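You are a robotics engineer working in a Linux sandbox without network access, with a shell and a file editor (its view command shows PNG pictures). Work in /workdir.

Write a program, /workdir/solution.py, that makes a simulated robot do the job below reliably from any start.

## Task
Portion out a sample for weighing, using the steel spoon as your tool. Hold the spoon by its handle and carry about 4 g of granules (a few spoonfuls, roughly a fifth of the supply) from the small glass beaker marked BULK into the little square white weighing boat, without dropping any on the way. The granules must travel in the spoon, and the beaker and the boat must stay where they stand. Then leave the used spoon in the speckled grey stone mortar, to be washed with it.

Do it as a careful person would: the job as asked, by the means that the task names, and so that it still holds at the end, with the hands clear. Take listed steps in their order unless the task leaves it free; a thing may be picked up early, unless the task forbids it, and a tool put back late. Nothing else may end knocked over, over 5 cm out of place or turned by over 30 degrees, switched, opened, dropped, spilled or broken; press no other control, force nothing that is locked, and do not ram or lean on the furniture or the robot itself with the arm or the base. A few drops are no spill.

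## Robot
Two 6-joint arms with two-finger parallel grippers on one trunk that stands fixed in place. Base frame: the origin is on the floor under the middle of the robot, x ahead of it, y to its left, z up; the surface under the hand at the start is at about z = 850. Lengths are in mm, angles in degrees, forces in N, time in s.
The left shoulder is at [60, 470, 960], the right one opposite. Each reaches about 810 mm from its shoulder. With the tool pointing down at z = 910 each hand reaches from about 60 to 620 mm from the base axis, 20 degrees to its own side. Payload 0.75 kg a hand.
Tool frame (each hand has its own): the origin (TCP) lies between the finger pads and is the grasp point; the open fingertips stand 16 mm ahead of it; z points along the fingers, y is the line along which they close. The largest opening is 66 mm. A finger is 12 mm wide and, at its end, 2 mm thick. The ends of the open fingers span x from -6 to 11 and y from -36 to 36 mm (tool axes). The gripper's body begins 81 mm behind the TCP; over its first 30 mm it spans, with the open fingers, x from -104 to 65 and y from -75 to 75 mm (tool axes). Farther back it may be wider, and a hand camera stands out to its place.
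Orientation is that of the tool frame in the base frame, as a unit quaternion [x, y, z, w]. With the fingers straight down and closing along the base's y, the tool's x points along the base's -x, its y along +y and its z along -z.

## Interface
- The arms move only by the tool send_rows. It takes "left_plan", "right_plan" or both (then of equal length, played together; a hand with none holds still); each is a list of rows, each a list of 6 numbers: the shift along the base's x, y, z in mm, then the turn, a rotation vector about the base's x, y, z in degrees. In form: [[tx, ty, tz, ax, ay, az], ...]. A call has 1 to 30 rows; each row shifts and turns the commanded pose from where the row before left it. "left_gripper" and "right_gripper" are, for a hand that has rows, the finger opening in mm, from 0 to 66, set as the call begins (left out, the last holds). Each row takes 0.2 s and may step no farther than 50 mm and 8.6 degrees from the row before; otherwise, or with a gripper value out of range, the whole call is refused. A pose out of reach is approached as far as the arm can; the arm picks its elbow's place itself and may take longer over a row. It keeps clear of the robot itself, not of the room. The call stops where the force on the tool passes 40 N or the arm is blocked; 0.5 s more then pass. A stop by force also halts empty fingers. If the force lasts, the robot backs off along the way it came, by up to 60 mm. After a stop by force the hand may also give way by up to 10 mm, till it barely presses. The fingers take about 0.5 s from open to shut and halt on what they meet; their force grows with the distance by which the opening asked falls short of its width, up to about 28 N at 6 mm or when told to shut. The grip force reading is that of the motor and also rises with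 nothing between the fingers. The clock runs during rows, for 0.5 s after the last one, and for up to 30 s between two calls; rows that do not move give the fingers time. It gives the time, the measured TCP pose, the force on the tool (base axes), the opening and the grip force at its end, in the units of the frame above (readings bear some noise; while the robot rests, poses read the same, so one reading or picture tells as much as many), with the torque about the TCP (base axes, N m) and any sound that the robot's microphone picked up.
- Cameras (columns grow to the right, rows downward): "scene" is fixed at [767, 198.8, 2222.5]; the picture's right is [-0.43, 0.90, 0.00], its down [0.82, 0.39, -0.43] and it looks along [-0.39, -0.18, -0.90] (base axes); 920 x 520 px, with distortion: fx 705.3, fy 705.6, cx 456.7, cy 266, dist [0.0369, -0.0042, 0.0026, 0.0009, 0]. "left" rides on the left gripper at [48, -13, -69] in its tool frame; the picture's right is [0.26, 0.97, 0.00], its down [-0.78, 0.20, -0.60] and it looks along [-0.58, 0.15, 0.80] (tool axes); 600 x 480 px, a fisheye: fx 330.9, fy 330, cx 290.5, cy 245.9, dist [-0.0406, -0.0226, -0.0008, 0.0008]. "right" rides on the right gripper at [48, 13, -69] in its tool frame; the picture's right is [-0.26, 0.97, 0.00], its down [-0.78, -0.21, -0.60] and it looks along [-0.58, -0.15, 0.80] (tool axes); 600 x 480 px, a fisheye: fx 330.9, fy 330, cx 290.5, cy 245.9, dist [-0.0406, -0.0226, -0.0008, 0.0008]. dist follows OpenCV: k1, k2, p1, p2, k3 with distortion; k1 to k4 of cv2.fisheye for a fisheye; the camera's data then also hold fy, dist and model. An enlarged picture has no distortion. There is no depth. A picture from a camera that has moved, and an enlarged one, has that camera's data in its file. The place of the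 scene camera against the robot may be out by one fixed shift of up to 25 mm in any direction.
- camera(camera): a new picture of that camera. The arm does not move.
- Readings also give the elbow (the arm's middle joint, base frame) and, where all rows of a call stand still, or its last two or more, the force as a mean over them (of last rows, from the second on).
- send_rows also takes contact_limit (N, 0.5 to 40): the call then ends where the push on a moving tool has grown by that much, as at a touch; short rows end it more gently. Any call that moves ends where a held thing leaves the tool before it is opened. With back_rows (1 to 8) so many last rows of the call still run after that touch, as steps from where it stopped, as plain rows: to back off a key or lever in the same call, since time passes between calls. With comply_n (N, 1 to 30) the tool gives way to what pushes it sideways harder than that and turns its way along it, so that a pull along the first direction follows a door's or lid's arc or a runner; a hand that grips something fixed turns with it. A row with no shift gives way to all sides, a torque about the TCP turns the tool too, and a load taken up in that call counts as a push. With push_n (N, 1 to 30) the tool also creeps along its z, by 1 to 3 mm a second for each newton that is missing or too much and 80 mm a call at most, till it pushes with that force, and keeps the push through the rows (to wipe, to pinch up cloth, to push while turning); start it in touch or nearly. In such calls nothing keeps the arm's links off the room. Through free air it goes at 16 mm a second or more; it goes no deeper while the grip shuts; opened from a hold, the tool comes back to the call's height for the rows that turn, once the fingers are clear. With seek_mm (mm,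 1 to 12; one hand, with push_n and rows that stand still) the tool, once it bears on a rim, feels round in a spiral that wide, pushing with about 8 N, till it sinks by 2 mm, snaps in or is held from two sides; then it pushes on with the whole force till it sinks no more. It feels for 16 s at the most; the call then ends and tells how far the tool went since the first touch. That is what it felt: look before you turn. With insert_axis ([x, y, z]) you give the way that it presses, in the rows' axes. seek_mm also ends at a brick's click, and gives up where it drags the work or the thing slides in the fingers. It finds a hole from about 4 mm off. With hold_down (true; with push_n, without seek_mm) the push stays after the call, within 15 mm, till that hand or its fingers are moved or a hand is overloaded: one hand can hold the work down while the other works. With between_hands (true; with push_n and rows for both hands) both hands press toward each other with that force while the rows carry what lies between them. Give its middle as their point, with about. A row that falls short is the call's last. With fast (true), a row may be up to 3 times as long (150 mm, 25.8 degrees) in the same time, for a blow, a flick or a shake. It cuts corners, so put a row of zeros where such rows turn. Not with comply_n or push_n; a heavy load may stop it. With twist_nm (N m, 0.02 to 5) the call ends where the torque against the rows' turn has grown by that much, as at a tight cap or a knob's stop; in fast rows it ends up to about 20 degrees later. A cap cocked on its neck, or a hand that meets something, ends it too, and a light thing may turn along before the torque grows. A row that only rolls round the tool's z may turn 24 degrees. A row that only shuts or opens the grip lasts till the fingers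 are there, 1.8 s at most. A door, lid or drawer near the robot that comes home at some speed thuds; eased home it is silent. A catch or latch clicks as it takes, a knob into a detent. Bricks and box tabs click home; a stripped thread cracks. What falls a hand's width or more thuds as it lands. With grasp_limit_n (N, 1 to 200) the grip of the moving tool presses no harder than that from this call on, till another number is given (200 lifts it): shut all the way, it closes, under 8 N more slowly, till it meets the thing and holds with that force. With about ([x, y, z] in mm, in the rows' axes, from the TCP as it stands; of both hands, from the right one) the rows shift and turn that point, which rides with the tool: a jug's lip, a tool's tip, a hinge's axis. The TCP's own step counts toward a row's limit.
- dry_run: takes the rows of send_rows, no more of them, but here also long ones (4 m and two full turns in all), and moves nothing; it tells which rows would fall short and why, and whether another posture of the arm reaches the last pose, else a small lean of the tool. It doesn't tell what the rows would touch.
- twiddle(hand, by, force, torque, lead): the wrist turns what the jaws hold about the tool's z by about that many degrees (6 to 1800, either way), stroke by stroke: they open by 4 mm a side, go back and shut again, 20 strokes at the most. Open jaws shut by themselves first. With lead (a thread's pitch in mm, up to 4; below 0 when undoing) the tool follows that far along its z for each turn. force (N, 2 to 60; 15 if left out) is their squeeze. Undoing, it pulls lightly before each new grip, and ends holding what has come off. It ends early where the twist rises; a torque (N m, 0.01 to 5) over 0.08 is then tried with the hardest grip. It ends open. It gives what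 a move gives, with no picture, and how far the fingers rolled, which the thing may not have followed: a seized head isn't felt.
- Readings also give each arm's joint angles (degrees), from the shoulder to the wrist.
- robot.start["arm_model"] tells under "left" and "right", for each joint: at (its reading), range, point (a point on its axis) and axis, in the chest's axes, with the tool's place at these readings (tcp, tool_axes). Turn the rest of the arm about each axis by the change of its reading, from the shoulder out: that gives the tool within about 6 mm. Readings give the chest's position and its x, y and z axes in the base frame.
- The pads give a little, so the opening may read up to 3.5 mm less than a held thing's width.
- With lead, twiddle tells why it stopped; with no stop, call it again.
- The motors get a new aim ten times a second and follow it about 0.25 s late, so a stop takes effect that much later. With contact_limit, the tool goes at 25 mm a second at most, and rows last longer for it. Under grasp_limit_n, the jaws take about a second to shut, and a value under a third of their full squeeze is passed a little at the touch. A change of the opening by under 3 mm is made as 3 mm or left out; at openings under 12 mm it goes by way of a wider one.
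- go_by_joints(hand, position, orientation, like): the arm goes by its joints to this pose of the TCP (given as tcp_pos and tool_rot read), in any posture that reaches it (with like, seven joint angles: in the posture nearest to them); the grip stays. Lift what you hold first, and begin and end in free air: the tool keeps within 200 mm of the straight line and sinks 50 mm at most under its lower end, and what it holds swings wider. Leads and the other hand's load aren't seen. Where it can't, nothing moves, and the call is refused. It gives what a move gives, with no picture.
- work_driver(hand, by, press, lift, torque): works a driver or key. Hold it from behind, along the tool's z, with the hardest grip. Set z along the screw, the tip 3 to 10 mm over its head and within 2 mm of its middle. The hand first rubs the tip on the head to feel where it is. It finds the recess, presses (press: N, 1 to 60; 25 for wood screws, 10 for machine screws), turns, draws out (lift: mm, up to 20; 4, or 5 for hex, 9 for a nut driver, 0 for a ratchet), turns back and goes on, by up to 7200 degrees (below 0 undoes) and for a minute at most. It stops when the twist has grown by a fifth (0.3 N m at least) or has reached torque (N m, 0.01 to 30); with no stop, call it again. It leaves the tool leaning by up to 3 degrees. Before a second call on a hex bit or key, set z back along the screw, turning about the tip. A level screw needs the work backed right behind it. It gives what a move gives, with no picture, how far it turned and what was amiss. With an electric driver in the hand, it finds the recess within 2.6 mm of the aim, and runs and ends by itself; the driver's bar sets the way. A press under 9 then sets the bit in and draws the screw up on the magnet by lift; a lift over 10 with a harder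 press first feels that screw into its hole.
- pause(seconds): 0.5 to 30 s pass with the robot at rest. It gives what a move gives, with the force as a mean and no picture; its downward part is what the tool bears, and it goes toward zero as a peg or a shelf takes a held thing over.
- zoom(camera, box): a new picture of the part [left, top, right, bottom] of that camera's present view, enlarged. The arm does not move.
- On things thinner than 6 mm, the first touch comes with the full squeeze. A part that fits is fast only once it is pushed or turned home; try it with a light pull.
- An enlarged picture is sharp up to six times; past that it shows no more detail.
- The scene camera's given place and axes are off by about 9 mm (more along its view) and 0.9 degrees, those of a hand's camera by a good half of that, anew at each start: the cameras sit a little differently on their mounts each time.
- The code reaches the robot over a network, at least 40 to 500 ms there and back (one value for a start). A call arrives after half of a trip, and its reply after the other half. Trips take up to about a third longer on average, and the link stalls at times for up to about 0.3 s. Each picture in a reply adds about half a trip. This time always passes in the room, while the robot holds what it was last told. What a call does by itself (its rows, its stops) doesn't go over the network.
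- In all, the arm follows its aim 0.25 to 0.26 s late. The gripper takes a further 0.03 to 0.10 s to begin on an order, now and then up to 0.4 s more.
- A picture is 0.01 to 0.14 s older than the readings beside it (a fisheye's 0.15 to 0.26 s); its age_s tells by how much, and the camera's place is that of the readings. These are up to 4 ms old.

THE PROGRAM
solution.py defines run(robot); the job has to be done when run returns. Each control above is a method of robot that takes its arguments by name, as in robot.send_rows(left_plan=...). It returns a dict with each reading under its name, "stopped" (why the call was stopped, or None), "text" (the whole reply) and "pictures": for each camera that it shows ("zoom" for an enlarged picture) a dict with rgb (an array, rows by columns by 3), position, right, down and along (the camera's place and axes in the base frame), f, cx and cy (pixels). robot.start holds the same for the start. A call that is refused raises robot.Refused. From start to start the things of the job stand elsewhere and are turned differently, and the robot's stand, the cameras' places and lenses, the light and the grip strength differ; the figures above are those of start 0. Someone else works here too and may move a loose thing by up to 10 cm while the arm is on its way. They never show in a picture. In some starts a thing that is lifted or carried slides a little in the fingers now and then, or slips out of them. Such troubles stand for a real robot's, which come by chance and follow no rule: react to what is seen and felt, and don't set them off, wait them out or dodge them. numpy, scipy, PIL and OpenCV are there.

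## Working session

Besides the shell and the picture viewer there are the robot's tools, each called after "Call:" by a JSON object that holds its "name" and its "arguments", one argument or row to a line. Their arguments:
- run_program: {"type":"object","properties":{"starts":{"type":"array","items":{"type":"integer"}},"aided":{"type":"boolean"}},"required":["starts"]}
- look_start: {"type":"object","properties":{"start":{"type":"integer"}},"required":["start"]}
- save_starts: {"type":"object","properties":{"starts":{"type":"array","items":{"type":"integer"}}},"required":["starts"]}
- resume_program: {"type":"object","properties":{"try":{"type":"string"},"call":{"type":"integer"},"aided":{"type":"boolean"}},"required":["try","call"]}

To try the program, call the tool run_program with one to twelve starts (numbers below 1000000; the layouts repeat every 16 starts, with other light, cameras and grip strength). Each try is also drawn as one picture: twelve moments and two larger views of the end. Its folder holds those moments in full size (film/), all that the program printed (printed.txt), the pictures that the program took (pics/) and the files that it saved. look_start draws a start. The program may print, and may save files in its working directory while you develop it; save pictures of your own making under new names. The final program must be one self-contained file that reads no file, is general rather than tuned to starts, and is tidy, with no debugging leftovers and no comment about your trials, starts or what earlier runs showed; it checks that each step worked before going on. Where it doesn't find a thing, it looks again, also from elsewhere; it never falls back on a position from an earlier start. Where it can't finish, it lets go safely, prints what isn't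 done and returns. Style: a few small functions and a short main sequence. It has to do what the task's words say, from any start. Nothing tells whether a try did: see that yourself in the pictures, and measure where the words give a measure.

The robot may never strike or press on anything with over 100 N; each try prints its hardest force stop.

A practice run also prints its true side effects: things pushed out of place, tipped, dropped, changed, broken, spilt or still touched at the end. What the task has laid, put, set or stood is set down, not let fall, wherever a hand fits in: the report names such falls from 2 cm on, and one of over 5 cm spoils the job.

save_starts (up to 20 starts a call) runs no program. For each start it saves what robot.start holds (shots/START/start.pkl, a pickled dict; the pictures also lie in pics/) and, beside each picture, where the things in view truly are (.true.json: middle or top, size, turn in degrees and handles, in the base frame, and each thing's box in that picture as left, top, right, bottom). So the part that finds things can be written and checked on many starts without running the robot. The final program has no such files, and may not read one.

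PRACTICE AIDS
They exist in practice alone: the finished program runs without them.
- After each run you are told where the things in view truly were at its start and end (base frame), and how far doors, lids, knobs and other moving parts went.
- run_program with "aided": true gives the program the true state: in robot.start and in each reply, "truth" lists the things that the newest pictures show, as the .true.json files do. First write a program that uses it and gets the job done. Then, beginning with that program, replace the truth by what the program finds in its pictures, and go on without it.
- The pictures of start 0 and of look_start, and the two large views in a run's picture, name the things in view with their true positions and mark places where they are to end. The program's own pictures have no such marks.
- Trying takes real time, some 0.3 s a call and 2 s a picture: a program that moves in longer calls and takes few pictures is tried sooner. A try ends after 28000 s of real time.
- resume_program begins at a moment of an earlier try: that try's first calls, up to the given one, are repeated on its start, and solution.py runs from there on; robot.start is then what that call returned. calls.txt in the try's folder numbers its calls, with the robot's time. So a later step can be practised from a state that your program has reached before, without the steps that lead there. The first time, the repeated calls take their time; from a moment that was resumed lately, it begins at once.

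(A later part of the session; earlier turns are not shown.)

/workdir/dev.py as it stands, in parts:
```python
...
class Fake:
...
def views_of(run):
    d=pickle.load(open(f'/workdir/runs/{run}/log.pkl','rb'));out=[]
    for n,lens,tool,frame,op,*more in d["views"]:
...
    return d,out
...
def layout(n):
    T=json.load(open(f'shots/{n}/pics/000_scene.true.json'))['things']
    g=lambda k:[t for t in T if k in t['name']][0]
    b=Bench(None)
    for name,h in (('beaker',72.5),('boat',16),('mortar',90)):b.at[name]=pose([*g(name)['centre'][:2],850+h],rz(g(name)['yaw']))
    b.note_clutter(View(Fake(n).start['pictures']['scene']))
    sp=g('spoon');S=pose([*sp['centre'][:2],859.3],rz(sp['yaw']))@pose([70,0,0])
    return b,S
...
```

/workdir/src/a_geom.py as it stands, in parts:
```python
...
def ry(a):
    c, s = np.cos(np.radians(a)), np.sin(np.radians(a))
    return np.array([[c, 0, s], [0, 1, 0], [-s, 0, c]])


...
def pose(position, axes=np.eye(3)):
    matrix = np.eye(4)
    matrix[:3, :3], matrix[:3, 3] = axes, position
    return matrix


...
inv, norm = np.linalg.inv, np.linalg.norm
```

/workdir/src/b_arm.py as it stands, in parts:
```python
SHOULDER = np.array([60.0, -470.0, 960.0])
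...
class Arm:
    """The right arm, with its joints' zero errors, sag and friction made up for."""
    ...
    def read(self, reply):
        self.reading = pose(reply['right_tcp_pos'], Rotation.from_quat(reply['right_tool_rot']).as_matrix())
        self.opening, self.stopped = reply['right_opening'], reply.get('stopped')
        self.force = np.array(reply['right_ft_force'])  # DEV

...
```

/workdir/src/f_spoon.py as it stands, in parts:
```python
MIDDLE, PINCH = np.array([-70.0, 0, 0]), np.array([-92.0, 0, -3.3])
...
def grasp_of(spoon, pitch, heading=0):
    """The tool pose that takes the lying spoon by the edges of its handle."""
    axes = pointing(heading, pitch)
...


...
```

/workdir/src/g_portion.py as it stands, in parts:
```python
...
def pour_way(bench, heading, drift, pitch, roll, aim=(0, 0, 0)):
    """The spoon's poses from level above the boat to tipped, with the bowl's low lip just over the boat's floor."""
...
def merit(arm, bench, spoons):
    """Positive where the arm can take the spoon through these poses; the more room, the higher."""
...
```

```bash
cd /workdir; cat src/e_bench.py src/f_spoon.py
```

```text
WORK_CENTRE, WORK_HALF = np.array([400.0, -80.0, TABLE]), (200, 470)
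PARKED, LEFT_PARKED = pose([250, -560, 1130], pointing(155, 90)), pose([300, 560, 1130], pointing(200, 90))
HAND_POINTS = np.array([[x, y * w, z] for z in (-81, -111, -150) for y in (-1, -0.5, 0, 0.5, 1)
                        for x, w in ((-104, 45), (-75, 50), (-45, 60), (-15, 75), (15, 75), (40, 55), (65, 35))]
                       + [[x, 13 + y, -62] for x in (35, 65) for y in (-18, 18)], float)
FINGER_POINTS = np.array([[x, y * np.interp(-z, (-14, 0, 20, 60), (5, 8, 15, 40)), z] for z in range(14, -65, -6)
                          for x in np.interp(-z, (-14, -6, 60), (0.3, 1, 2.6)) * np.array([-6, 9])
                          for y in (-1, -0.5, 0, 0.5, 1)])
SPOON_POINTS = np.vstack([OUTLINES['spoon'][0][::4], [[-5, 0, -4.8], [-12, 0, -7.6], [-23, 0, -9.3], [-34, 0, -7.2]],
                          [[x, y, -5.5] for x in (-14, -23, -32) for y in (-8, 8)]])


class Bench:
    """Where the things of the job stand, and how high the bench is built up everywhere else."""

    def __init__(self, robot):
        self.robot, self.at, self.z, self.shift = robot, {}, TABLE, np.zeros(3)
        self.clutter = None

    def overhead(self):
        view = View(self.robot.camera(camera='scene')['pictures']['scene'])
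        view.frame[:3, 3] += self.shift
        return view

    def note_clutter(self, view):
        """Takes everything bright or coloured that isn't part of the job for a tall thing."""
        view.frame = pose(self.shift) @ view.given
        image, points = view.from_above(np.array([460.0, -100.0, TABLE]), (300, 640), 4, view.rgb)
        grey = image.mean(2)
        marked = (grey > 2.5 * np.median(grey[60:-60, 30:-30])) | (np.ptp(image, axis=2) > 40)
        for name, radius in (('boat', 60), ('beaker', 55), ('mortar', 105)):
            marked &= norm(points[..., :2] - self.at[name][:2, 3], axis=2) > radius
        marked = cv2.morphologyEx(marked.astype(np.uint8), cv2.MORPH_OPEN, np.ones((5, 5), np.uint8))
        _, blobs = cv2.connectedComponents(marked)
        marked[np.isin(blobs, blobs[:, :12])] = 0
        self.clutter = cKDTree(points[::3, ::3][marked[::3, ::3] > 0][:, :2])

    def height(self, points, margin=12, but=()):
        """The height of what stands within margin of each point."""
        x = points[:, 0]
        height = np.where((x < 185) | (x > 640), 50.0, 0)
        if self.clutter is not None:
            height[np.isfinite(self.clutter.query(points[:, :2], distance_upper_bound=margin + 12)[0])] = 92
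        for name, radius, top in (('boat', 41, BOAT_HEIGHT), ('beaker', 29, BEAKER_HEIGHT),
                                  ('mortar', MORTAR_RADIUS, MORTAR_HEIGHT)):
            if name not in but and name in self.at:
                near = norm(points[:, :2] - self.at[name][:2, 3], axis=1) < radius + margin
                height = np.maximum(height, near * top)
        return self.z + height

    def room(self, tools, points, **options):
        """The least gap between points of the tool and what stands below them."""
        placed = np.vstack([apply(tool, points) for tool in tools])
        return (placed[:, 2] - self.height(placed, **options)).min()


def slack(tools):
    """How many degrees the joints stay inside their ranges along a run of poses."""
    q = np.array([inverse(tool) for tool in tools])
    if len(q) > 1 and np.abs(np.diff(q, axis=0)).max() > 90:
        return -90
    return min((q - JOINT_LOW).min(), (JOINT_HIGH - q).min())


def carried(arm):
    """Points of the hand and of what it holds."""
    return np.vstack([HAND_POINTS, FINGER_POINTS] + ([] if arm.hold is None else [apply(arm.hold, SPOON_POINTS)]))


def raised(tool, by):
    return pose(UP * by) @ tool


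def travel(arm, bench, tool, **options):
    """Goes to a pose by the lowest arch that keeps the hand and its load off everything."""
    points, start = carried(arm), forward(arm.goal)

    def lifted(end, level):
        rise = max(0, bench.z + level - apply(end, points)[:, 2].min())
        return [inverse(step) for step in between(end, raised(end, rise), 25, 5)]

    for level in (0, 50, 85, 110, 140, 180, 220):
        up, down = lifted(start, level), lifted(tool, level)[::-1] + [inverse(tool)]
        over = by_joints(up[-1], down[0])
        ends = min(bench.room([start], points), bench.room([tool], points))
        if bench.room([forward(q) for q in over], points, margin=20) >= min(15, ends + 10 * (level > 0)):
            break
    return arm.play(up + over + down[1:], **options)


def viewpoints(bench, arm, target, distance, ray=(-0.33, -0.1, 0.94), pitches=(50, 75, 100, 125)):
    """Free tool poses from which the hand's camera has a point along a ray of the tool's axes."""
    found, points = [], carried(arm)
    for pitch in pitches:
        for heading in range(0, 360, 15):
            axes = pointing(heading, pitch)
            tool = pose(target - axes @ (arm.mount[:3, 3] + distance * np.array(ray) / norm(ray)), axes)
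            if slack([tool]) > 0 and bench.room([tool], points, margin=30) > 25:
                found.append(tool)
    if not found:
        raise Trouble('found no place to look from')
    return found


def nearest(arm, tools):
    return sorted(tools, key=lambda tool: norm(inverse(tool) - arm.goal))


def spot_anywhere(arm, bench, name):
    """Yields likely places of a thing: from overhead, then from the hand's camera at several places."""
    travel(arm, bench, PARKED)
    score, frame, _ = SPOTTERS[name](bench.overhead(), WORK_CENTRE, WORK_HALF)
    if score > 1:
        yield frame
    for y in (-330, -130, 60):
        place = np.array([380.0, y, bench.z])
        travel(arm, bench, nearest(arm, viewpoints(bench, arm, place, 330, pitches=(55, 70, 90)))[0], rest=2)
        score, frame, _ = SPOTTERS[name](arm.look(), place, (170, 200))
        if score > 1:
            yield frame


def measure_place(arm, bench, name):
    """Measures where a thing stands. Returns the picture of it; None where it isn't at its place."""
    view = arm.look(bench.at[name][:3, 3], 85 if name == 'mortar' else 48)
    frame, share = fit_outline([view], name, bench.at[name], [6, 6, 0.2, 0.1, 0.1, 5],
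                               (14, 9, 5, 3, 2) if name == 'mortar' else (8, 5, 3, 1.5, 1))
    say(name, (frame - bench.at[name])[:3, 3], round(share, 2), thing(name) and thing(name)['centre'])  # DEV
    keep(name, view, frame)  # DEV
    if share < 0.55:
        return None
    bench.at[name] = pose(frame[:3, 3], rz(azimuth(frame[:3, 0])))
    return view


def locate(arm, bench, name, tool_for):
    """Looks at a thing from the pose that tool_for gives; searches for it where it has been moved."""
    for guess in chain([bench.at[name]], spot_anywhere(arm, bench, name)):
        bench.at[name] = guess
        travel(arm, bench, tool_for(), rest=2)
        view = measure_place(arm, bench, name)
        if view is not None:
            return view
    raise Trouble(f'the {name} was not found')


def survey(arm, bench):
    """Finds the beaker, the boat and the mortar, and calibrates the arm and its camera on the first two."""
    arm.reset('left', LEFT_PARKED)
    arm.reset('right', PARKED)
    overhead = bench.overhead()
    for name in ('beaker', 'boat', 'mortar'):
        score, frame, _ = SPOTTERS[name](overhead, WORK_CENTRE, WORK_HALF)
        bench.at[name] = frame if score > 1 else next(spot_anywhere(arm, bench, name))
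    rough = {name: bench.at[name][:3, 3].copy() for name in ('beaker', 'boat')}
    middle, apart = np.mean(list(rough.values()), 0), norm(rough['beaker'] - rough['boat'])
    tools = sorted(viewpoints(bench, arm, middle, max(230, 1.3 * apart)), key=lambda tool: inverse(tool)[5])
    sightings, places = [], rough
    for k in np.linspace(0, len(tools) - 1, 9).round().astype(int):
        travel(arm, bench, pose(np.mean(list(places.values()), 0) - middle) @ tools[k], rest=2)
        view = arm.look()
        for name in places:
            seen = sight(view, name, places[name], 60 if sightings else 90)
            sightings += [] if seen is None else [(view.angles, name, seen)]
        if sightings:
            zero, arm.mount, places, errors = adjust(arm.given_mount, sightings, rough)
            arm.zero, arm.goal = zero, arm.goal + zero - arm.zero
    say('calibration', len(sightings), arm.zero, (arm.mount - arm.given_mount)[:3, 3], *places.values(), errors.max().round(1))  # DEV
    if len(sightings) < 11 or np.percentile(errors, 85) > 1.5:
        raise Trouble('could not calibrate the hand on the beaker and the boat')
    bench.z = places['boat'][2] - BOAT_HEIGHT
    bench.shift = np.mean([places[name] - rough[name] for name in places], 0)
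    bench.at['mortar'][:3, 3] += bench.shift
    for name in places:
        bench.at[name][:3, 3] = places[name]
    bench.note_clutter(overhead)


MIDDLE, PINCH = np.array([-70.0, 0, 0]), np.array([-92.0, 0, -3.3])
WORK_PITCH = 54
GRASPS = [(WORK_PITCH, 0), (70, 0), (90, 0), (90, 180), (70, 180), (54, 180)]


def grasp_of(spoon, pitch, heading=0):
    """The tool pose that takes the lying spoon by the edges of its handle."""
    axes = pointing(heading, pitch)
    return spoon @ pose(PINCH - 12 * axes[:, 2], axes)


def can_grasp(bench, tool):
    way = [raised(tool, by) for by in (0, 30, 60, 90)]
    return (slack(way) > 0 and bench.room(way, HAND_POINTS, margin=8) > 5
            and bench.room(way, FINGER_POINTS * [1, 1.3, 1], margin=8) > -6)


def lying_spoon(arm, bench, near, half):
    """The pose of the spoon on the bench, as the hand's camera shows it; None where it isn't seen."""
    guess = spot_spoon(arm.look(), near, half)[1]
    guess[2, 3] = bench.z + SPOON_DEPTH
    view = arm.look(apply(guess, MIDDLE), 85)
    fits = [fit_outline([view], 'spoon', start, [6, 6, 0.15, 12, 0.1, 5], (8, 5, 3, 1.5, 0.8), MIDDLE - UP * 9)
            for start in (guess, guess @ pose(2 * MIDDLE, rz(180)))]
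    spoon, share = max(fits, key=lambda fit: fit[1])
    say('lying', apply(spoon, MIDDLE), angles(spoon), round(share, 2), true_spoon())  # DEV
    keep('lying', view, spoon)  # DEV
    return spoon if share > 0.52 else None


def find_spoon(arm, bench):
    for guess in spot_anywhere(arm, bench, 'spoon'):
        middle = apply(guess, MIDDLE)
        travel(arm, bench, nearest(arm, viewpoints(bench, arm, middle, 180, pitches=(55, 70)))[0], rest=2, grip=66)
        spoon = lying_spoon(arm, bench, middle, 50)
        if spoon is not None:
            return spoon
    raise Trouble('the spoon was not found on the bench')


def measure_hold(arm):
    """Measures how the spoon sits in the fingers; arm.hold becomes None where it isn't there."""
    view = arm.look(apply(arm.tool @ arm.hold, [-40, 0, 0]), 45)
    fits = []
    for slide, dip in ((0, 0), (-7, 0), (7, 0), (0, 7), (0, -7), (0, 16), (14, 0), (-14, 0)):
        guess = view.tool @ arm.hold @ pose(PINCH + [slide, 0, 0], ry(dip)) @ pose(-PINCH)
        fits.append(fit_outline([view], 'spoon', guess, [5, 1, 0.6, 10, 4, 2], pivot=PINCH))
        if fits[-1][1] > 0.75:
            break
    spoon, share = max(fits, key=lambda fit: fit[1])
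    say('held', len(fits), round(share, 2), 'open', arm.opening, 'pinch', apply(inv(view.tool) @ spoon, PINCH), angles(pose([0, 0, 0], pointing(0, WORK_PITCH)) @ inv(view.tool) @ spoon), 'mid', apply(spoon, MIDDLE - 2.3 * UP), angles(spoon), true_spoon())  # DEV
    keep('held', view, spoon)  # DEV
    arm.hold = inv(view.tool) @ spoon if share > 0.55 else None


def lower(arm, tool):
    """Lowers the hand to a pose, and a little further, till it rests on the bench."""
    arm.settle(raised(tool, 8))
    for height in (3, 1, 0, -1, -2, -3, -4):
        if arm.line([raised(tool, height)], mm=3, touching=True)[2] > 1.1 and height < 1 or arm.stopped:
            break
    say('touch', height, (arm.tool - tool)[:3, 3], arm.stopped, arm.force)  # DEV


def take(arm, bench, spoon, grasp):
    """Takes the lying spoon and lifts it; arm.hold stays None where it doesn't come along."""
    travel(arm, bench, raised(grasp_of(spoon, *grasp), 60), rest=2, grip=66)
    spoon = lying_spoon(arm, bench, apply(spoon, MIDDLE), 12)
    if spoon is None or not can_grasp(bench, grasp_of(spoon, *grasp)):
        return
    tool = grasp_of(spoon, *grasp)
    arm.line([raised(tool, 25)], grip=24)
    lower(arm, tool)
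    arm.grip(0, rows=4)
    say('shut', grasp, arm.opening, (arm.tool - tool)[:3, 3], true_spoon())  # DEV
    if arm.opening > 4.5:
        arm.hold = inv(arm.tool) @ spoon
    else:
        arm.grip(24)
    arm.line([raised(tool, 15)], mm=5, touching=True)
    arm.line([raised(tool, 60)], rest=2)


def lay_down(arm, bench):
    """Lays the spoon on a free part of the bench, so that the working grasp fits there."""
    spoons = [pose([x, y, bench.z + SPOON_DEPTH], rz(yaw)) @ pose(-MIDDLE)
              for x in range(290, 480, 35) for y in range(-480, -140, 35) for yaw in range(0, 360, 20)]
    for tool in nearest(arm, [spoon @ inv(arm.hold) for spoon in spoons]):
        spoon = tool @ arm.hold
        working = grasp_of(spoon, WORK_PITCH)
        if (slack([working]) > 15 and slack([tool]) > 5 and can_grasp(bench, tool)
                and bench.room([spoon], SPOON_POINTS, margin=40) > -1
                and bench.room([working], HAND_POINTS, margin=30) > 5):
            travel(arm, bench, raised(tool, 30))
            lower(arm, tool)
            arm.grip(24)
            arm.hold = None
            arm.line([raised(tool, 15)], mm=5, touching=True)
            arm.line([raised(tool, 60)], rest=2, grip=66)
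            return spoon
    raise Trouble('found no free place for the spoon')


def sits_well(arm):
    """Whether the spoon is held by its handle's edges, at about the working place and angle."""
    off = inv(grasp_of(np.eye(4), WORK_PITCH) @ arm.hold) if arm.hold is not None else None
    return (off is not None and arm.opening > 4.5 and -14 < (apply(off, PINCH) - PINCH)[0] < 8
            and (np.abs(turn_of(off[:3, :3])) < [8, 12, 6]).all())


def pick_up(arm, bench):
    """Ends with the spoon in the working grasp; moves it first where that grasp doesn't fit."""
    spoon = None
    for _ in range(10):
        if arm.hold is not None:
            spoon = lay_down(arm, bench)
        if spoon is None:
            spoon = find_spoon(arm, bench)
        grasp = next((grasp for grasp in GRASPS if can_grasp(bench, grasp_of(spoon, *grasp))), None)
        if grasp is None:
            raise Trouble('the spoon lies where the hand has no room')
        take(arm, bench, spoon, grasp)
        spoon = None
        if arm.hold is not None and grasp == GRASPS[0]:
            measure_hold(arm)
            if sits_well(arm):
                return
    raise Trouble('the spoon could not be picked up')
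```

```bash
cd /workdir; cat src/g_portion.py src/h_mortar.py; cat devhead.py devdump.py exp13.py dev.py
```

```text
BOWL, BOWL_HALF, CARRY = np.array([-22.0, 0, 0]), np.array([22, 14.4]), 104.0
# The tip's way through the beaker: ahead of its axis, above the bench, and the spoon's pitch.
ENTER = [(16, CARRY, 0), (14, 84, 14), (11, 68, 36), (6, 54, 56), (2, 42, 68)]
DIG = [(0, 22, 72), (0, 8, 72), (11, 8, 65), (17.5, 9, 60), (21, 12, 57), (23, 20, 51.5)]
LIFT = [(23, 28, 46), (23, 36, 39.5), (23, 44, 32.5), (23, 52, 25), (23, 60, 16.5), (22, 68, 9), (20, 78, 3)]
SETTLE = [(17, 96, -8), (15, 114, -23), (16, CARRY, 0)]
# Pitches and rolls at which the bowl is empty.
TIPPED = [(45, 85), (45, -85), (60, 70), (60, -70), (72, 45), (72, -45)]


def foot(bench, name):
    return pose(np.r_[bench.at[name][:2, 3], bench.z])


def scoop_way(bench, heading, drift, steps=ENTER + DIG + LIFT + SETTLE, reach=23):
    """The spoon's poses while scooping; its heading drifts with its pitch."""
    return [foot(bench, 'beaker') @ pose(UP * height, rz(heading + drift * (1 - pitch / 72)))
            @ pose([ahead * reach / 23, 0, 0], ry(pitch)) for ahead, height, pitch in steps]


def pour_way(bench, heading, drift, pitch, roll, aim=(0, 0, 0)):
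    """The spoon's poses from level above the boat to tipped, with the bowl's low lip just over the boat's floor."""
    way = []
    for above, dip, part in ((CARRY - 29, 0, 0), (18, 4, 0), (0, 14, 0), (0, 14, 0.2), (0, 14, 0.4), (0, 14, 0.7), (0, 14, 1)):
        axes = rz(heading + drift * part) @ ry(dip + (pitch - dip) * part) @ rx(roll * part)
        down = -axes[2, :2] * BOWL_HALF
        lip = BOWL + [8, 0, 0] + np.r_[down * BOWL_HALF * (0.7, 1.3), 0] / np.hypot(norm(down), 6)
        spoon = pose(aim - axes @ lip, axes)
        points = apply(spoon, SPOON_POINTS)
        floor = np.interp(norm(points[:, :2], axis=1), (14, 23), (12, 21))
        way.append(foot(bench, 'boat') @ raised(spoon, above + (floor - points[:, 2]).max()))
    return way


def carry_way(start, end):
    """Level poses of the spoon, with its bowl on a straight line."""
    return [step @ pose(-BOWL) for step in between(start @ pose(BOWL), end @ pose(BOWL), 20, 8)]


def tools_for(arm, spoons):
    grasp = inv(arm.hold)
    return [spoon @ grasp for spoon in spoons]


def merit(arm, bench, spoons):
    """Positive where the arm can take the spoon through these poses; the more room, the higher."""
    tools = tools_for(arm, spoons)
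    joints = slack(tools)
    if joints < 0:
        return joints
    rooms = (bench.room(tools, HAND_POINTS) - 8, bench.room(tools, FINGER_POINTS, but=['beaker']),
             bench.room(spoons, SPOON_POINTS, margin=4, but=['beaker', 'boat']) * 4)
    return min(joints, 15, *rooms) + joints / 20


def plan_round(arm, bench):
    """The ways of scooping and of pouring that suit the arm best."""
    def usable(way_of, choices):
        ways = [(choice, way_of(bench, *choice)) for choice in choices]
        rated = [(merit(arm, bench, way), choice, way) for choice, way in ways]
        return [(rating - abs(choice[1]) / 15, choice, way) for rating, choice, way in rated if rating > 0]

    scoops = usable(scoop_way, product(range(0, 360, 10), (0, -20, 20, -40, 40, -60, 60)))
    pours = usable(pour_way, [(*a, *b) for a, b in product(product(range(0, 360, 10), (0, -30, 30)), TIPPED)])
    pairs = [(min(a[0], b[0]) + (a[0] + b[0]) / 10 - 2 * norm(a[2][-1][:3, 0] - b[2][0][:3, 0]), a, b)
             for a, b in product(scoops, pours)]
    for _, scoop, pour in sorted(pairs, key=lambda pair: -pair[0]):
        if merit(arm, bench, carry_way(scoop[2][-1], pour[2][0])) > 3:
            say('plan', scoop[1], pour[1], np.array([scoop[0], pour[0], merit(arm, bench, carry_way(scoop[2][-1], pour[2][0]))]), len(scoops), len(pours))  # DEV
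            return scoop[1], pour[1]
    say(len(scoops), len(pours))  # DEV
    raise Trouble('found no way from the beaker to the boat')


def scoop(arm, bench, plan, reach):
    """Takes a spoonful along the beaker's far wall and lets it settle in the bowl."""
    def way(steps):
        return tools_for(arm, scoop_way(bench, *plan, steps, reach))

    locate(arm, bench, 'beaker', lambda: way(ENTER)[0])
    arm.line(way(ENTER), mm=8, degrees=5)
    arm.settle(way(ENTER)[-1])
    if measure_place(arm, bench, 'beaker') is None:
        raise Trouble('the spoon is not in the beaker')
    misses = []
    for steps in (DIG[:2], DIG[2:4], DIG[4:], LIFT[:3], LIFT[3:]):
        arm.line(way(steps), mm=4, degrees=3)
        misses.append(rz(-plan[0]) @ ((arm.tool - way(steps)[-1]) @ arm.hold)[:3, 3])  # DEV
    say('misses', *misses)  # DEV
    arm.line(way(SETTLE[:2]), mm=6, degrees=3, rest=3)
    arm.line(way(SETTLE[2:]), mm=6, degrees=3, rest=2)
    keep('load', arm.look(apply(arm.tool @ arm.hold, BOWL), 24))  # DEV


def deliver(arm, bench, plan, aim):
    """Carries the spoonful level to the boat and tips it in."""
    def way():
        return pour_way(bench, *plan, aim)

    arm.line(tools_for(arm, carry_way(forward(arm.goal) @ arm.hold, way()[0])), mm=10, degrees=3, rest=2)
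    measure_hold(arm)
    if arm.hold is None:
        raise Trouble('the spoon has left the fingers')
    if measure_place(arm, bench, 'boat') is None:
        raise Trouble('the boat is not at its place')
    tools = tools_for(arm, way())
    arm.line(tools[:2], mm=6, degrees=3)
    arm.line(tools[2:3], mm=4, degrees=3)
    arm.line(tools[3:], mm=3, degrees=4, rest=4)
    arm.line([raised(tool, 25) for tool in tools[:1:-1]] + tools[:1], mm=12)


def beside_boat(arm, bench, heading, ahead, aside):
    """A tool pose that holds the spoon level, with the boat in view next to it."""
    spoons = [foot(bench, 'boat') @ pose(UP * (CARRY + 8), rz(heading + swing)) @ pose([ahead, aside, 0])
              for swing in (0, -15, 15, -30, 30, -45, 45, -60, 60)]
    return max(spoons, key=lambda spoon: min(merit(arm, bench, [spoon]), 5)) @ inv(arm.hold)


# The mortar's surface: distances from its axis, and heights above the bench.
MORTAR_SURFACE = (0, 30, 34, 41, 47.5, 49, 51, 65, 66), (21, 21, 23, 32, 41, 53, 91, 91, 0)
OPEN_FINGER_POINTS = FINGER_POINTS + np.sign(FINGER_POINTS) * [0, 7, 0]


def over_mortar(bench, points, margin):
    """The least height of points above the mortar, with its wall taken thicker by margin."""
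    radius = norm(points[:, :2] - bench.at['mortar'][:2, 3], axis=1)
    radius += np.clip(58 - radius, -margin, margin)
    return (points[:, 2] - bench.z - np.interp(radius, *MORTAR_SURFACE)).min()


def mortar_way(arm, bench):
    """Tool poses above the mortar, with the spoon as low in it as can be, and drawn back from there."""
    ways, hand = [], np.vstack([HAND_POINTS, OPEN_FINGER_POINTS])
    inward = rz(azimuth(SHOULDER - bench.at['mortar'][:3, 3]))[:, 0]
    for heading, pitch, roll, ahead in product(range(0, 360, 10), (48, 56, 64, 72), range(-150, 151, 30), (0, 12, 24)):
        spoon = foot(bench, 'mortar') @ pose(np.zeros(3), rz(heading)) @ pose([ahead, 0, 0], ry(pitch) @ rx(roll))
        spoon = raised(spoon, 1 - over_mortar(bench, apply(spoon, SPOON_POINTS), 2))
        tool = spoon @ inv(arm.hold)
        back = tool @ pose([0, 0, -35])
        tools = [pose(inward * 20 + UP * 80) @ tool, raised(tool, 35), tool, back, raised(back, 40)]
        joints = slack(tools)
        if joints > 0 and over_mortar(bench, apply(tool, hand), 4) > 3 and bench.room(tools, hand, but=['mortar']) > 10:
            ways.append((apply(spoon, MIDDLE)[2] + abs(roll) / 12 - min(joints, 10), tools))
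            ways[-1] += ((heading, pitch, roll, ahead), np.array([apply(spoon, MIDDLE)[2] - bench.z, spoon[2, 3] - bench.z, joints]))  # DEV
    if not ways:
        raise Trouble('found no way into the mortar')
    say('mortar way', len(ways), *min(ways, key=lambda way: way[0])[2:])  # DEV
    return min(ways, key=lambda way: way[0])[1]


def above_mortar(arm, bench):
    centre = bench.at['mortar'][:3, 3]
    tools = viewpoints(bench, arm, centre, 230, ray=(-0.45, 0.1, 0.88), pitches=(20, 30, 40, 50, 60))
    return min(tools, key=lambda tool: norm((tool @ arm.mount)[:2, 3] - centre[:2]) + norm(inverse(tool) - arm.goal) / 3)


def leave_in_mortar(arm, bench):
    """Stands the spoon in the mortar, lets go and draws back."""
    locate(arm, bench, 'mortar', lambda: above_mortar(arm, bench))
    above, near, inside, back, clear = mortar_way(arm, bench)
    travel(arm, bench, above)
    arm.line([near, raised(inside, 12)], mm=10)
    arm.settle(raised(inside, 6))
    arm.line([inside], mm=3, touching=True)
    say('inside', (arm.tool - inside)[:3, 3], true_spoon())  # DEV
    arm.grip(20, rows=5)
    say('open', true_spoon())  # DEV
    arm.hold = None
    arm.line([back], mm=5, touching=True)
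    arm.line([clear], rest=2)
    say('left', true_spoon(), thing('mortar') and thing('mortar')['centre'])  # DEV
import pickle as _pk, numpy as _np, time as _time
_np.set_printoptions(precision=1, suppress=True, linewidth=200)
LOG = []; KEEP = []; LAST = {}
def say(*a): print(LAST.get('n',0), *a)
def thing(name):
    return LAST.get(name)
def true_spoon():
    t = thing('spoon')
    return '' if t is None else f"| true {[int(c) for c in t['centre']]} {t['yaw']} {t['tilt']}"
def angles(F):
    return Rotation.from_matrix(F[:3, :3]).as_euler('ZYX', degrees=True)
class Spy:
    def __init__(s, r): s._r = r; s.start = r.start; s.Refused = r.Refused; s._note(r.start)
    def _note(s, out):
        for t in out.get('truth', []):
            for k in ('spoon', 'beaker', 'boat', 'mortar'):
                if k in t['name']: LAST[k] = t
        return out
    def __getattr__(s, k):
        def call(**kw):
            LAST['n'] = LAST.get('n', 0) + 1
            return s._note(getattr(s._r, k)(**kw))
        return call
def dump(**kw): _pk.dump(dict(views=KEEP, log=LOG, **kw), open('log.pkl', 'wb'))
def keep(n, v, *m): KEEP.append((n, v.lens, v.tool, v.frame, getattr(v, 'opening', 0), *m))
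def scene_zoom(robot,bench,name,at,half):
    v=enlarged(robot,'scene',bench.ov,at,half);v.frame[:3,3]+=bench.shift;keep(name,v,at)
def dump_boat(robot,arm,bench):
    B=bench.at['boat'];best=[]
    for h in (0,90,180,270):
      for p in (40,50,60,75):
        g=B@pose([0,0,4],pointing(h,p));F=B@pose([0,0,0],rz(h));hold=inv(g)@F
        s=slack([g,raised(g,90)]);r=bench.room([g],HAND_POINTS)
        if s>0 and r>0:best.append((min(s,r,10)+p/100,g,F,hold))
    _,g,F,hold=max(best,key=lambda b:b[0])
    travel(arm,bench,raised(g,50),grip=66);arm.settle(raised(g,22));arm.line([g],mm=4,touching=True)
    arm.grip(52,5);arm.line([raised(g,110)],mm=8);say('boat held',arm.opening,thing('boat')['centre'])
    at=np.array([365,-370,bench.z]);best=[]
    for h in range(0,360,10):
        for p,r in ((100,0),(50,100),(50,-100),(75,90),(75,-90)):
            W=[pose(at+[0,70*(k-.65),75],rz(h)@ry(p*k)@rx(r*k)) for k in (0,.3,.45,.6,.8,1)];W[0]=raised(W[0],50)
            T=[w@inv(hold) for w in W];C=[s@inv(hold) for s in between(raised(F,110),W[0],20,8)]
            best.append((min(slack(T),slack(C+T[:1]),bench.room(T,HAND_POINTS),12)-abs(h-azimuth(F[:3,0])%360)/100,T,C))
    s,T,C=max(best,key=lambda b:b[0]);say('dump merit',s)
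    arm.line(C,mm=12,degrees=4);arm.line(T,mm=3,degrees=2,rest=3)
    arm.line([pose([0,0,d])@T[-1] for d in (15,-10,15,-10,30)],mm=40)
    arm.line([raised(T[0],60)]);travel(arm,bench,PARKED)
    scene_zoom(robot,bench,'table',at,150)
AIMS=[(0,0,0),(-5,6,0),(-5,-6,0),(5,6,0),(5,-6,0),(0,0,0)]
def run(robot):
    robot=Spy(robot);arm=Arm(robot);bench=Bench(robot)
    try:
        survey(arm,bench);bench.ov=View(robot.start['pictures']['scene']);bench.ov.frame[:3,3]+=bench.shift
        for k in range(4):
            if not sits_well(arm):pick_up(arm,bench)
            sc,po=plan_round(arm,bench)
            scoop(arm,bench,sc,23.5)
            deliver(arm,bench,po,np.array(AIMS[k]))
            for a,s in ((65,50),(65,-50),(25,50)):
                locate(arm,bench,'boat',lambda:beside_boat(arm,bench,po[0],a,s));KEEP[-1]=('count',)+KEEP[-1][1:]
            measure_hold(arm)
        leave_in_mortar(arm,bench)
        travel(arm,bench,PARKED)
        scene_zoom(robot,bench,'smortar',bench.at['mortar'][:3,3],130)
        scene_zoom(robot,bench,'sall',(bench.at['boat']+bench.at['beaker'])[:3,3]/2,240)
        dump_boat(robot,arm,bench)
    except Trouble as e: print(e)
    dump(at=bench.at,z=bench.z)
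import pickle,json,glob,time,sys,os
exec(open("/workdir/devhead.py").read());LOG=None
for f in sorted(glob.glob('/workdir/src/*.py')):exec(open(f).read())
np.set_printoptions(precision=2,suppress=True,linewidth=170)
from PIL import Image
def load(f):
    p=json.load(open(f[:-4]+'.json'))
    for k in ['position','right','down','along','dist']:
        if k in p:p[k]=np.array(p[k],float)
    p['rgb']=np.array(Image.open(f).convert('RGB'));return p
class Fake:
    def __init__(s,n):s.start=pickle.load(open(f'/workdir/shots/{n}/start.pkl','rb'))
def save(f,im):Image.fromarray(im).save(f)
def vcat(ims):
    w=max(i.shape[1] for i in ims);return np.vstack([np.pad(i,((0,0),(0,w-i.shape[1]),(0,0))) for i in ims])
def hcat(ims):
    h=max(i.shape[0] for i in ims);return np.hstack([np.pad(i,((0,h-i.shape[0]),(0,0),(0,0))) for i in ims])
def grid(ims,c):return vcat([hcat(ims[i:i+c]) for i in range(0,len(ims),c)])
def draw(view,name,frame,k=3,pad=15,reach=None,txt=''):
    uv=view.project(apply(frame,OUTLINES[name][0]));ok=view.sees(apply(frame,OUTLINES[name][0]))
    if not ok.any():return view.rgb
    lo=np.maximum(uv[ok].min(0)-pad,0).astype(int);hi=(uv[ok].max(0)+pad).astype(int)
    im=cv2.resize(view.rgb[lo[1]:hi[1],lo[0]:hi[0]],None,fx=k,fy=k,interpolation=cv2.INTER_CUBIC)
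    for p in uv[ok]:cv2.circle(im,tuple((((p-lo+.5)*k-.5)*16).astype(int)),16,(255,0,0),-1,16,4)
    if reach:
        e=find_edges(view,name,frame,reach)
        for p,w in zip(e[0],e[2]):
            if w>.4:cv2.circle(im,tuple((((p-lo+.5)*k-.5)*16).astype(int)),16,(0,255,0),-1,16,4)
    cv2.putText(im,txt,(2,14),0,.5,(255,255,0));return im
def views_of(run):
    d=pickle.load(open(f'/workdir/runs/{run}/log.pkl','rb'));out=[]
    for n,lens,tool,frame,op,*more in d["views"]:
        v=View(lens);v.tool,v.frame,v.opening,v.more=tool,frame,op,more;out.append((n,v))
    return d,out
def small(im,w):return cv2.resize(im,(w,int(im.shape[0]*w/im.shape[1])),interpolation=cv2.INTER_AREA)
def layout(n):
    T=json.load(open(f'shots/{n}/pics/000_scene.true.json'))['things']
    g=lambda k:[t for t in T if k in t['name']][0]
    b=Bench(None)
    for name,h in (('beaker',72.5),('boat',16),('mortar',90)):b.at[name]=pose([*g(name)['centre'][:2],850+h],rz(g(name)['yaw']))
    b.note_clutter(View(Fake(n).start['pictures']['scene']))
    sp=g('spoon');S=pose([*sp['centre'][:2],859.3],rz(sp['yaw']))@pose([70,0,0])
    return b,S
def count_on_table(v,centre,half,step=.25,exclude=()):
    im,P=v.from_above(np.array(centre,float),half,step)
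    bg=cv2.medianBlur(im.astype(np.uint8),101).astype(np.float32);bg=np.minimum(bg,np.median(im)*1.5)
    top=np.percentile(im[im>np.median(im)+80],70)
    m=(im>bg+.42*(top-bg))
    for c,r in exclude:m&=norm(P[...,:2]-c[:2],axis=2)>r
    n,lab,st,_=cv2.connectedComponentsWithStats(m.astype(np.uint8));A=st[1:,4]*step**2;A=A[A>4]
    one=np.median(A[A<1.45*np.percentile(A,25)])
    return np.maximum(np.round(A/one),1).sum(),A.sum()/one,one,(m*255).astype(np.uint8)
```

```bash
cd /workdir; cat show.py; cat runs/025_start3/printed.txt | cut -c1-220 | head -90; ls runs/025_start3; cat shots/3/pics/000_scene.true.json | head -c 3000
```

```text
exec(open('dev.py').read())
ims=[]
for run in sys.argv[1].split(','):
    d,V=views_of(run)
    for key in sys.argv[4:]:ims+=[small(v.rgb,int(sys.argv[3])) for n,v in V if n==key]
save('v/a.png',grid(ims,int(sys.argv[2])))
22 calibration 17 [ 0.   0.1 -0.2  1.1 -0.2 -1.8] [-13.2  -2.2  11.2] [291.8 -85.3 921.8] [401.6  29.7 865.3] 0.7
28 lying [ 280.7 -266.6  858.7] [113.5   0.   -1.5] 0.91 | true [282, -270, 857] 113.0 0
31 lying [ 280.3 -266.2  858.7] [113.5   0.   -2.4] 0.89 | true [282, -270, 857] 113.0 0
39 touch -1 [0.2 0.  0.3] None [ 3.8 -2.7 13.2]
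40 shut (54, 0) 0.0 [-0.8  0.1 -0.4] | true [353, -232, 857] 110.0 18
48 lying [ 352.6 -228.3  858.3] [110.6  -0.3  15.6] 0.92 | true [353, -232, 857] 110.0 18
51 lying [ 351.6 -228.2  858.5] [110.6   0.1  13.8] 0.83 | true [353, -232, 857] 110.0 18
58 touch 0 [-0.2  0.3  2.5] None [ 2.9 -1.2 13.6]
59 shut (54, 0) 6.0 [0.2 0.  1.8] | true [351, -233, 857] 111.0 17
62 held 1 0.93 open 6.0 pinch [-0.6 -1.1 13.5] [-0.1 -2.   2.5] mid [ 351.5 -230.4  913.9] [109.8  -1.8  15.7] | true [353, -234, 915] 110.0 17
62 plan (120, 0) (120, 0, 72, -45) [16.  16.1 16.2] 47 61
64 beaker [ 0.6 -0.2  0. ] 0.72 [294.0, -87.0, 886.0]
68 beaker [-0.7  0.3 -0. ] 0.94 [294.0, -87.0, 886.0]
73 misses [ 0.2 -0.2  0.5] [-1.4  1.1 -1.7] [-0.1  0.3 -1.8] [-0.2 -0.8  0.9] [-0.2  1.8 -0.8]
78 held 1 0.93 open 6.0 pinch [ 0.2 -1.  13.1] [ 0.6 -0.2  1.3] mid [427.8 -20.6 953.1] [120.7   1.7  -1.5] | true [431, -25, 954] 121.0 2
79 boat [-0.2  0.  -0.6] 0.78 [404.0, 27.0, 858.0]
86 boat [ 0.6 -0.5 -0. ] 0.95 [404.0, 27.0, 858.0]
88 boat [-0.8 -0.3  0. ] 0.7 [404.0, 27.0, 858.0]
90 boat [ 0.6  0.8 -0.1] 0.96 [404.0, 27.0, 858.0]
91 held 1 0.77 open 6.0 pinch [-0.5 -1.  12.4] [ 0.7 -1.9  5.1] mid [382.7 -35.  958.4] [120.   -1.9   4. ] | true [385, -38, 958] 120.0 2
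91 plan (120, 0) (120, 0, 72, -45) [16.1 16.2 16.3] 53 66
93 beaker [-0.8  0.7  0. ] 0.71 [293.0, -86.0, 886.0]
98 beaker [-0.1  0.5 -0. ] 0.96 [293.0, -86.0, 886.0]
103 misses [ 1.6 -0.7 -2.1] [ 0.3  0.1 -0.7] [-0.1 -1.3 -1.2] [-0.7 -2.   1.2] [ 0.7  1.6 -2.9]
108 held 1 0.8 open 6.0 pinch [ 0.  -0.7 12.4] [ 0.8 -1.2  1. ] mid [424.8 -14.4 954.2] [120.    0.6  -4.7] | true [428, -18, 954] 120.0 3
109 boat [-0.6  0.1 -0.2] 0.88 [404.0, 27.0, 858.0]
116 boat [ 0.9 -0.5 -0. ] 0.95 [404.0, 27.0, 858.0]
118 boat [-1.3 -0.2  0. ] 0.72 [404.0, 27.0, 858.0]
120 boat [ 0.9  0.7 -0.1] 0.99 [404.0, 27.0, 858.0]
121 held 1 0.89 open 6.0 pinch [-0.2 -0.8 12.1] [ 0.8 -1.8  3.5] mid [379.  -34.8 958.1] [120.1  -1.1   2.5] | true [382, -38, 958] 120.0 2
121 plan (120, 0) (120, 0, 72, -45) [16.1 16.2 16.3] 51 64
123 beaker [-0.3  0.2 -0. ] 0.71 [292.0, -85.0, 886.0]
126 beaker [-0.3  0.3  0.2] 0.96 [292.0, -85.0, 886.0]
131 misses [-1.  -0.7 -1.6] [-0.6  0.1  1. ] [-1.1 -0.7 -0.1] [ 0.1 -0.9  0.1] [-1.  -0.5 -0.9]
136 held 1 0.88 open 6.0 pinch [ 0.2 -0.6 12. ] [ 0.9 -1.6  0.3] mid [424.8 -26.1 952.4] [120.   -0.1  -3.5] | true [428, -30, 952] 120.0 1
137 boat [-0.4  0.3 -0. ] 0.85 [404.0, 27.0, 858.0]
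144 boat [ 0.7 -1.  -0. ] 0.97 [404.0, 26.0, 858.0]
146 boat [-0.8 -0.6  0. ] 0.68 [404.0, 26.0, 858.0]
148 boat [ 0.8  1.1 -0.1] 0.97 [404.0, 26.0, 858.0]
149 held 1 0.86 open 6.0 pinch [-0.4 -0.7 11.4] [ 0.8 -2.7  3.6] mid [381.2 -34.8 960.4] [119.6  -1.5   3.1] | true [384, -38, 959] 119.0 2
149 plan (120, 0) (120, 0, 72, -45) [16.  16.1 16.3] 48 64
151 beaker [-0.6  0.5 -0. ] 0.82 [291.0, -84.0, 886.0]
157 beaker [-0.3  0.8 -0.1] 0.94 [292.0, -85.0, 886.0]
162 misses [-1.1  1.1 -3.1] [-0.8 -0.4  1.4] [-0.6 -0.9  0.1] [ 0.2 -1.  -0. ] [-0.2  3.  -3.6]
167 held 1 0.86 open 6.0 pinch [ 0.1 -0.6 11.5] [ 0.3 -3.8  0.6] mid [434.7 -13.1 956.1] [119.8  -1.1  -3.6] | true [438, -17, 955] 119.0 2
168 boat [-0.8  0.1  0.1] 0.9 [404.0, 26.0, 858.0]
175 boat [ 0.8 -0.6 -0. ] 1.0 [404.0, 26.0, 858.0]
177 boat [-1.1 -0.5 -0. ] 0.74 [404.0, 26.0, 858.0]
179 boat [ 0.7  0.8 -0.2] 0.95 [404.0, 26.0, 858.0]
180 held 1 0.89 open 6.0 pinch [-0.6 -0.6 11.3] [ 0.5 -5.3  2.6] mid [379.5 -37.2 959.1] [119.9  -2.    2.2] | true [382, -40, 958] 119.0 3
182 mortar [ 0.2 -7.4  0. ] 0.63 [413.0, 256.0, 895.0]
182 mortar way 12 (110, 48, -90, 0) [91.7 39.7  8.2]
189 inside [-0.6  0.5 -1. ] | true [431, 213, 941] 108.0 91
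190 open | true [430, 226, 925] 113.0 48
192 left | true [430, 226, 925] 113.0 48 [413.0, 256.0, 895.0]
205 boat held 58.5 [403.0, 24.0, 972.0]
205 dump merit 11.777906792018722
calls.txt
film
film.png
log.pkl
pics
printed.txt
solution.py
{"time_s": 0.0, "things": [{"name": "sampling spoon", "centre": [282.0, -270.0, 857.0], "size": [140.0, 29.0, 14.0], "yaw": 113.0, "tilt": 0, "foot_top_z": [850.0, 864.0], "handles": [[290.0, -288.0, 857.0]], "box": [208, 380, 289, 466]}, {"name": "beaker", "centre": [294.0, -87.0, 886.0], "size": [55.0, 52.0, 72.0], "yaw": -141.0, "tilt": 0, "foot_top_z": [850.0, 922.0], "box": [354, 339, 400, 391]}, {"name": "weighing boat", "centre": [404.0, 27.0, 858.0], "size": [60.0, 60.0, 16.0], "yaw": -18.0, "tilt": 0, "foot_top_z": [850.0, 866.0], "box": [467, 383, 518, 433]}, {"name": "mortar", "centre": [413.0, 256.0, 895.0], "size": [130.0, 127.0, 90.0], "yaw": -80.0, "tilt": 0, "foot_top_z": [850.0, 940.0], "box": [605, 278, 713, 383]}, {"name": "granulate jar cap", "centre": [548.0, -350.0, 927.0], "size": [74.0, 74.0, 16.0], "yaw": -96.0, "tilt": 0, "foot_top_z": [919.0, 935.0]}, {"name": "granulate jar", "centre": [548.0, -350.0, 891.0], "size": [80.0, 80.0, 82.0], "yaw": -96.0, "tilt": 0, "foot_top_z": [850.0, 932.0]}]}
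```

```bash
cd /workdir; python show.py 025_start3 4 300 count load; python -c "
exec(open('dev.py').read())
d,V=views_of('025_start3')
for n,v in V: print(n,v.rgb.shape,round(v.lens['f']),end='; ')"
```

```text
lying (600, 600, 3) 416; lying (600, 600, 3) 284; lying (600, 600, 3) 426; lying (600, 600, 3) 202; held (600, 600, 3) 421; beaker (600, 600, 3) 551; beaker (600, 600, 3) 358; load (600, 600, 3) 804; held (600, 600, 3) 406; boat (600, 600, 3) 762; count (600, 600, 3) 806; count (600, 600, 3) 956; count (600, 600, 3) 694; held (600, 600, 3) 409; beaker (600, 600, 3) 547; beaker (600, 600, 3) 350; load (600, 600, 3) 794; held (600, 600, 3) 397; boat (600, 600, 3) 762; count (600, 600, 3) 813; count (600, 600, 3) 963; count (600, 600, 3) 672; held (600, 600, 3) 400; beaker (600, 600, 3) 540; beaker (600, 600, 3) 348; load (600, 600, 3) 794; held (600, 600, 3) 396; boat (600, 600, 3) 771; count (600, 600, 3) 793; count (600, 600, 3) 980; count (600, 600, 3) 681; held (600, 600, 3) 396; beaker (600, 600, 3) 548; beaker (600, 600, 3) 337; load (600, 600, 3) 783; held (600, 600, 3) 388; boat (600, 600, 3) 739; count (600, 600, 3) 775; count (600, 600, 3) 942; count (600, 600, 3) 668; held (600, 600, 3) 383; mortar (600, 600, 3) 617; smortar (518, 920, 3) 1889; sall (518, 920, 3) 1017; table (518, 920, 3) 1776; 
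```

View /workdir/v/a.png

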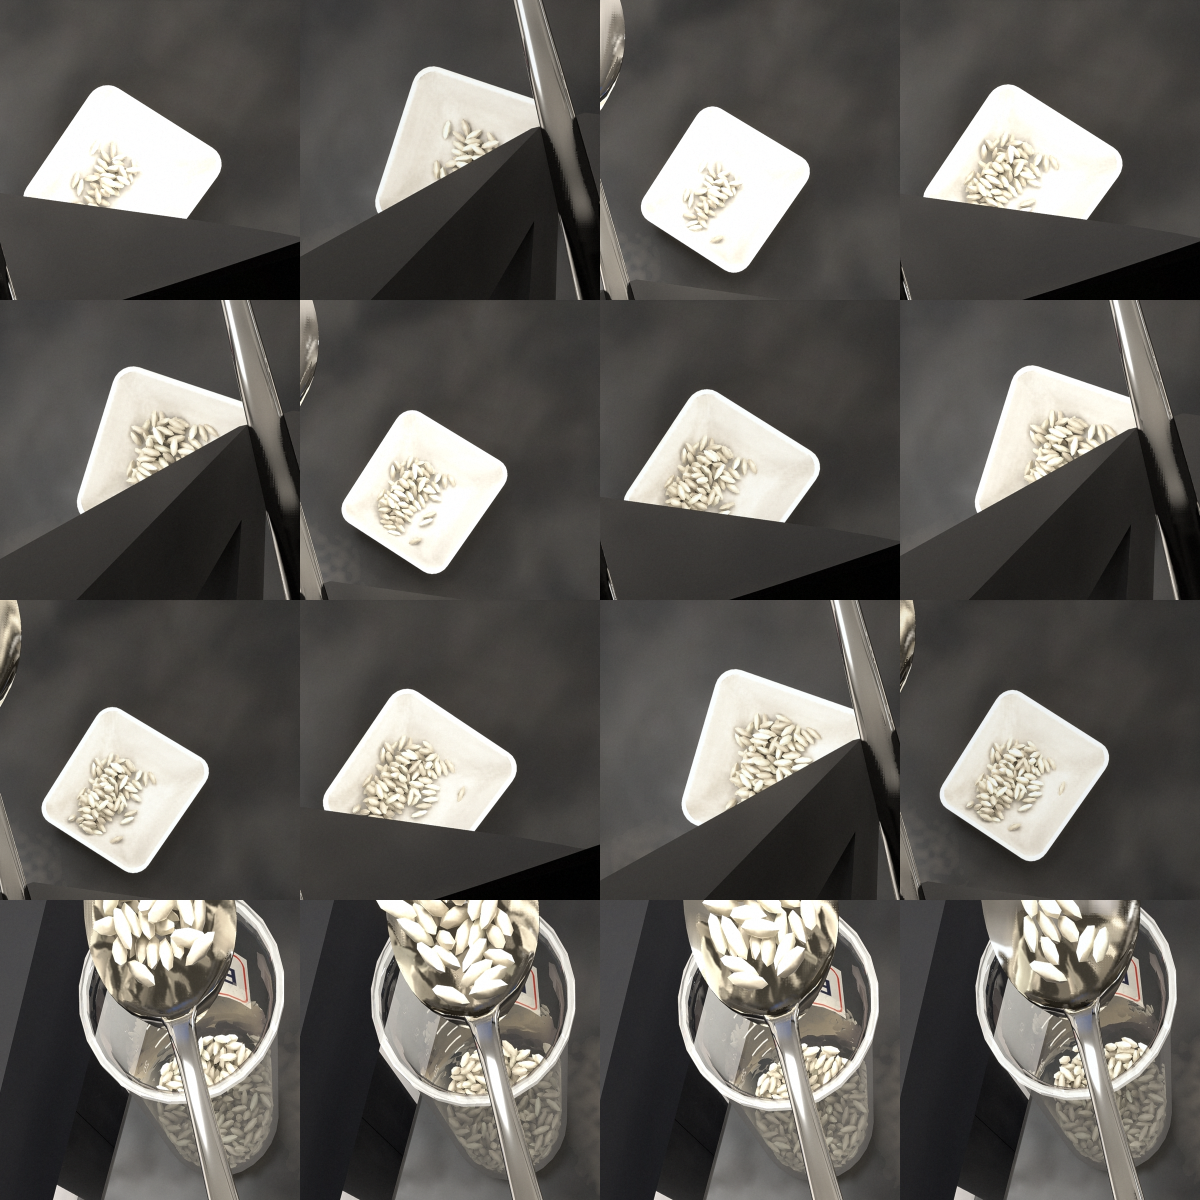

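```bash
cd /workdir; cat > t9.py <<'E'
exec(open('dev.py').read())
def say(*a):pass
C=[(45,95),(60,90),(72,85),(80,70),(86,35),(90,0)]
for n in range(16):
    b,S=layout(n);arm=Arm(Fake(n));row=[]
    for dip in (-6,4):
      arm.hold=inv(grasp_of(np.eye(4),54))@pose(PINCH,ry(dip))@pose(-PINCH)
      for p,r in C:
        ms=[merit(arm,b,pour_way(b,h,d,p,s*r)) for h in range(0,360,10) for d in (0,-30,30) for s in (1,-1)]
        row.append('%3d/%2d'%(max(ms),sum(m>0 for m in ms)))
      row.append('|')
    print('%2d'%n,int(norm(b.at['boat'][:2,3]-SHOULDER[:2])),' '.join(row),flush=True)
E
time python t9.py
```

```text
 0 536   4/ 2  15/19  16/35  16/38  16/30  16/20 |   4/ 6  15/20  15/27  16/32  16/20  15/14 |
 1 545 -10/ 0  12/12  16/22  16/23  16/17  16/10 |   8/ 1  16/16  16/26  16/27  16/17  16/10 |
 2 570  15/ 2  15/26  16/30  16/32  16/18  11/ 4 |  16/ 8  16/21  16/29  16/30  16/17   9/ 6 |
 3 604  -5/ 0  15/12  16/26  16/24  16/ 8 -10/ 0 |  16/ 4  15/22  16/32  16/25  16/ 8 -10/ 0 |
 4 652   2/ 4  15/20  16/18  15/12 -10/ 0 -10/ 0 |  13/ 1  16/15  16/15  16/ 9 -10/ 0 -10/ 0 |
 5 418  16/13  16/27  16/58  16/69  17/93  16/102 |  16/20  16/45  16/50  16/70  17/93  17/96 |
 6 499  10/ 3  15/24  16/40  17/47  17/52  16/48 |  16/10  16/34  16/42  16/53  17/49  16/42 |
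 7 461  10/ 1  15/12  16/23  16/26  16/34  16/36 |   0/ 0  14/ 8  16/10  16/13  16/10  16/ 6 |
 8 583  -7/ 0  15/26  16/30  16/30  16/14 -10/ 0 |  -1/ 0  16/21  16/27  16/25  15/ 8 -10/ 0 |
 9 483  16/ 4  16/12  16/21  16/25  16/31  16/30 |  16/ 8  16/18  16/22  16/27  17/29  16/24 |
10 553  16/ 1  15/15  16/33  16/36  16/24  16/12 |  16/ 6  16/29  16/36  17/41  16/24  16/12 |
11 460  15/ 4  16/16  16/44  16/52  17/67  17/72 |  15/ 6  15/36  16/44  16/51  17/64  16/64 |
12 537  16/ 4  15/22  16/35  16/38  16/30  16/20 |  16/12  16/24  16/26  16/33  16/24  16/20 |
13 547  16/ 1  15/27  16/36  16/38  16/27  16/16 |  16/ 8  15/24  16/27  16/32  16/20  16/14 |
14 532  16/ 4  15/13  16/37  16/39  16/34  16/16 |  16/ 6  16/22  16/34  16/41  16/24  16/14 |
15 658   4/ 3  16/21  16/18  15/11 -10/ 0 -10/ 0 |   8/ 5  16/14  16/15  16/10 -10/ 0 -10/ 0 |
real	0m31.685s
user	0m31.662s
sys	0m0.145s
```

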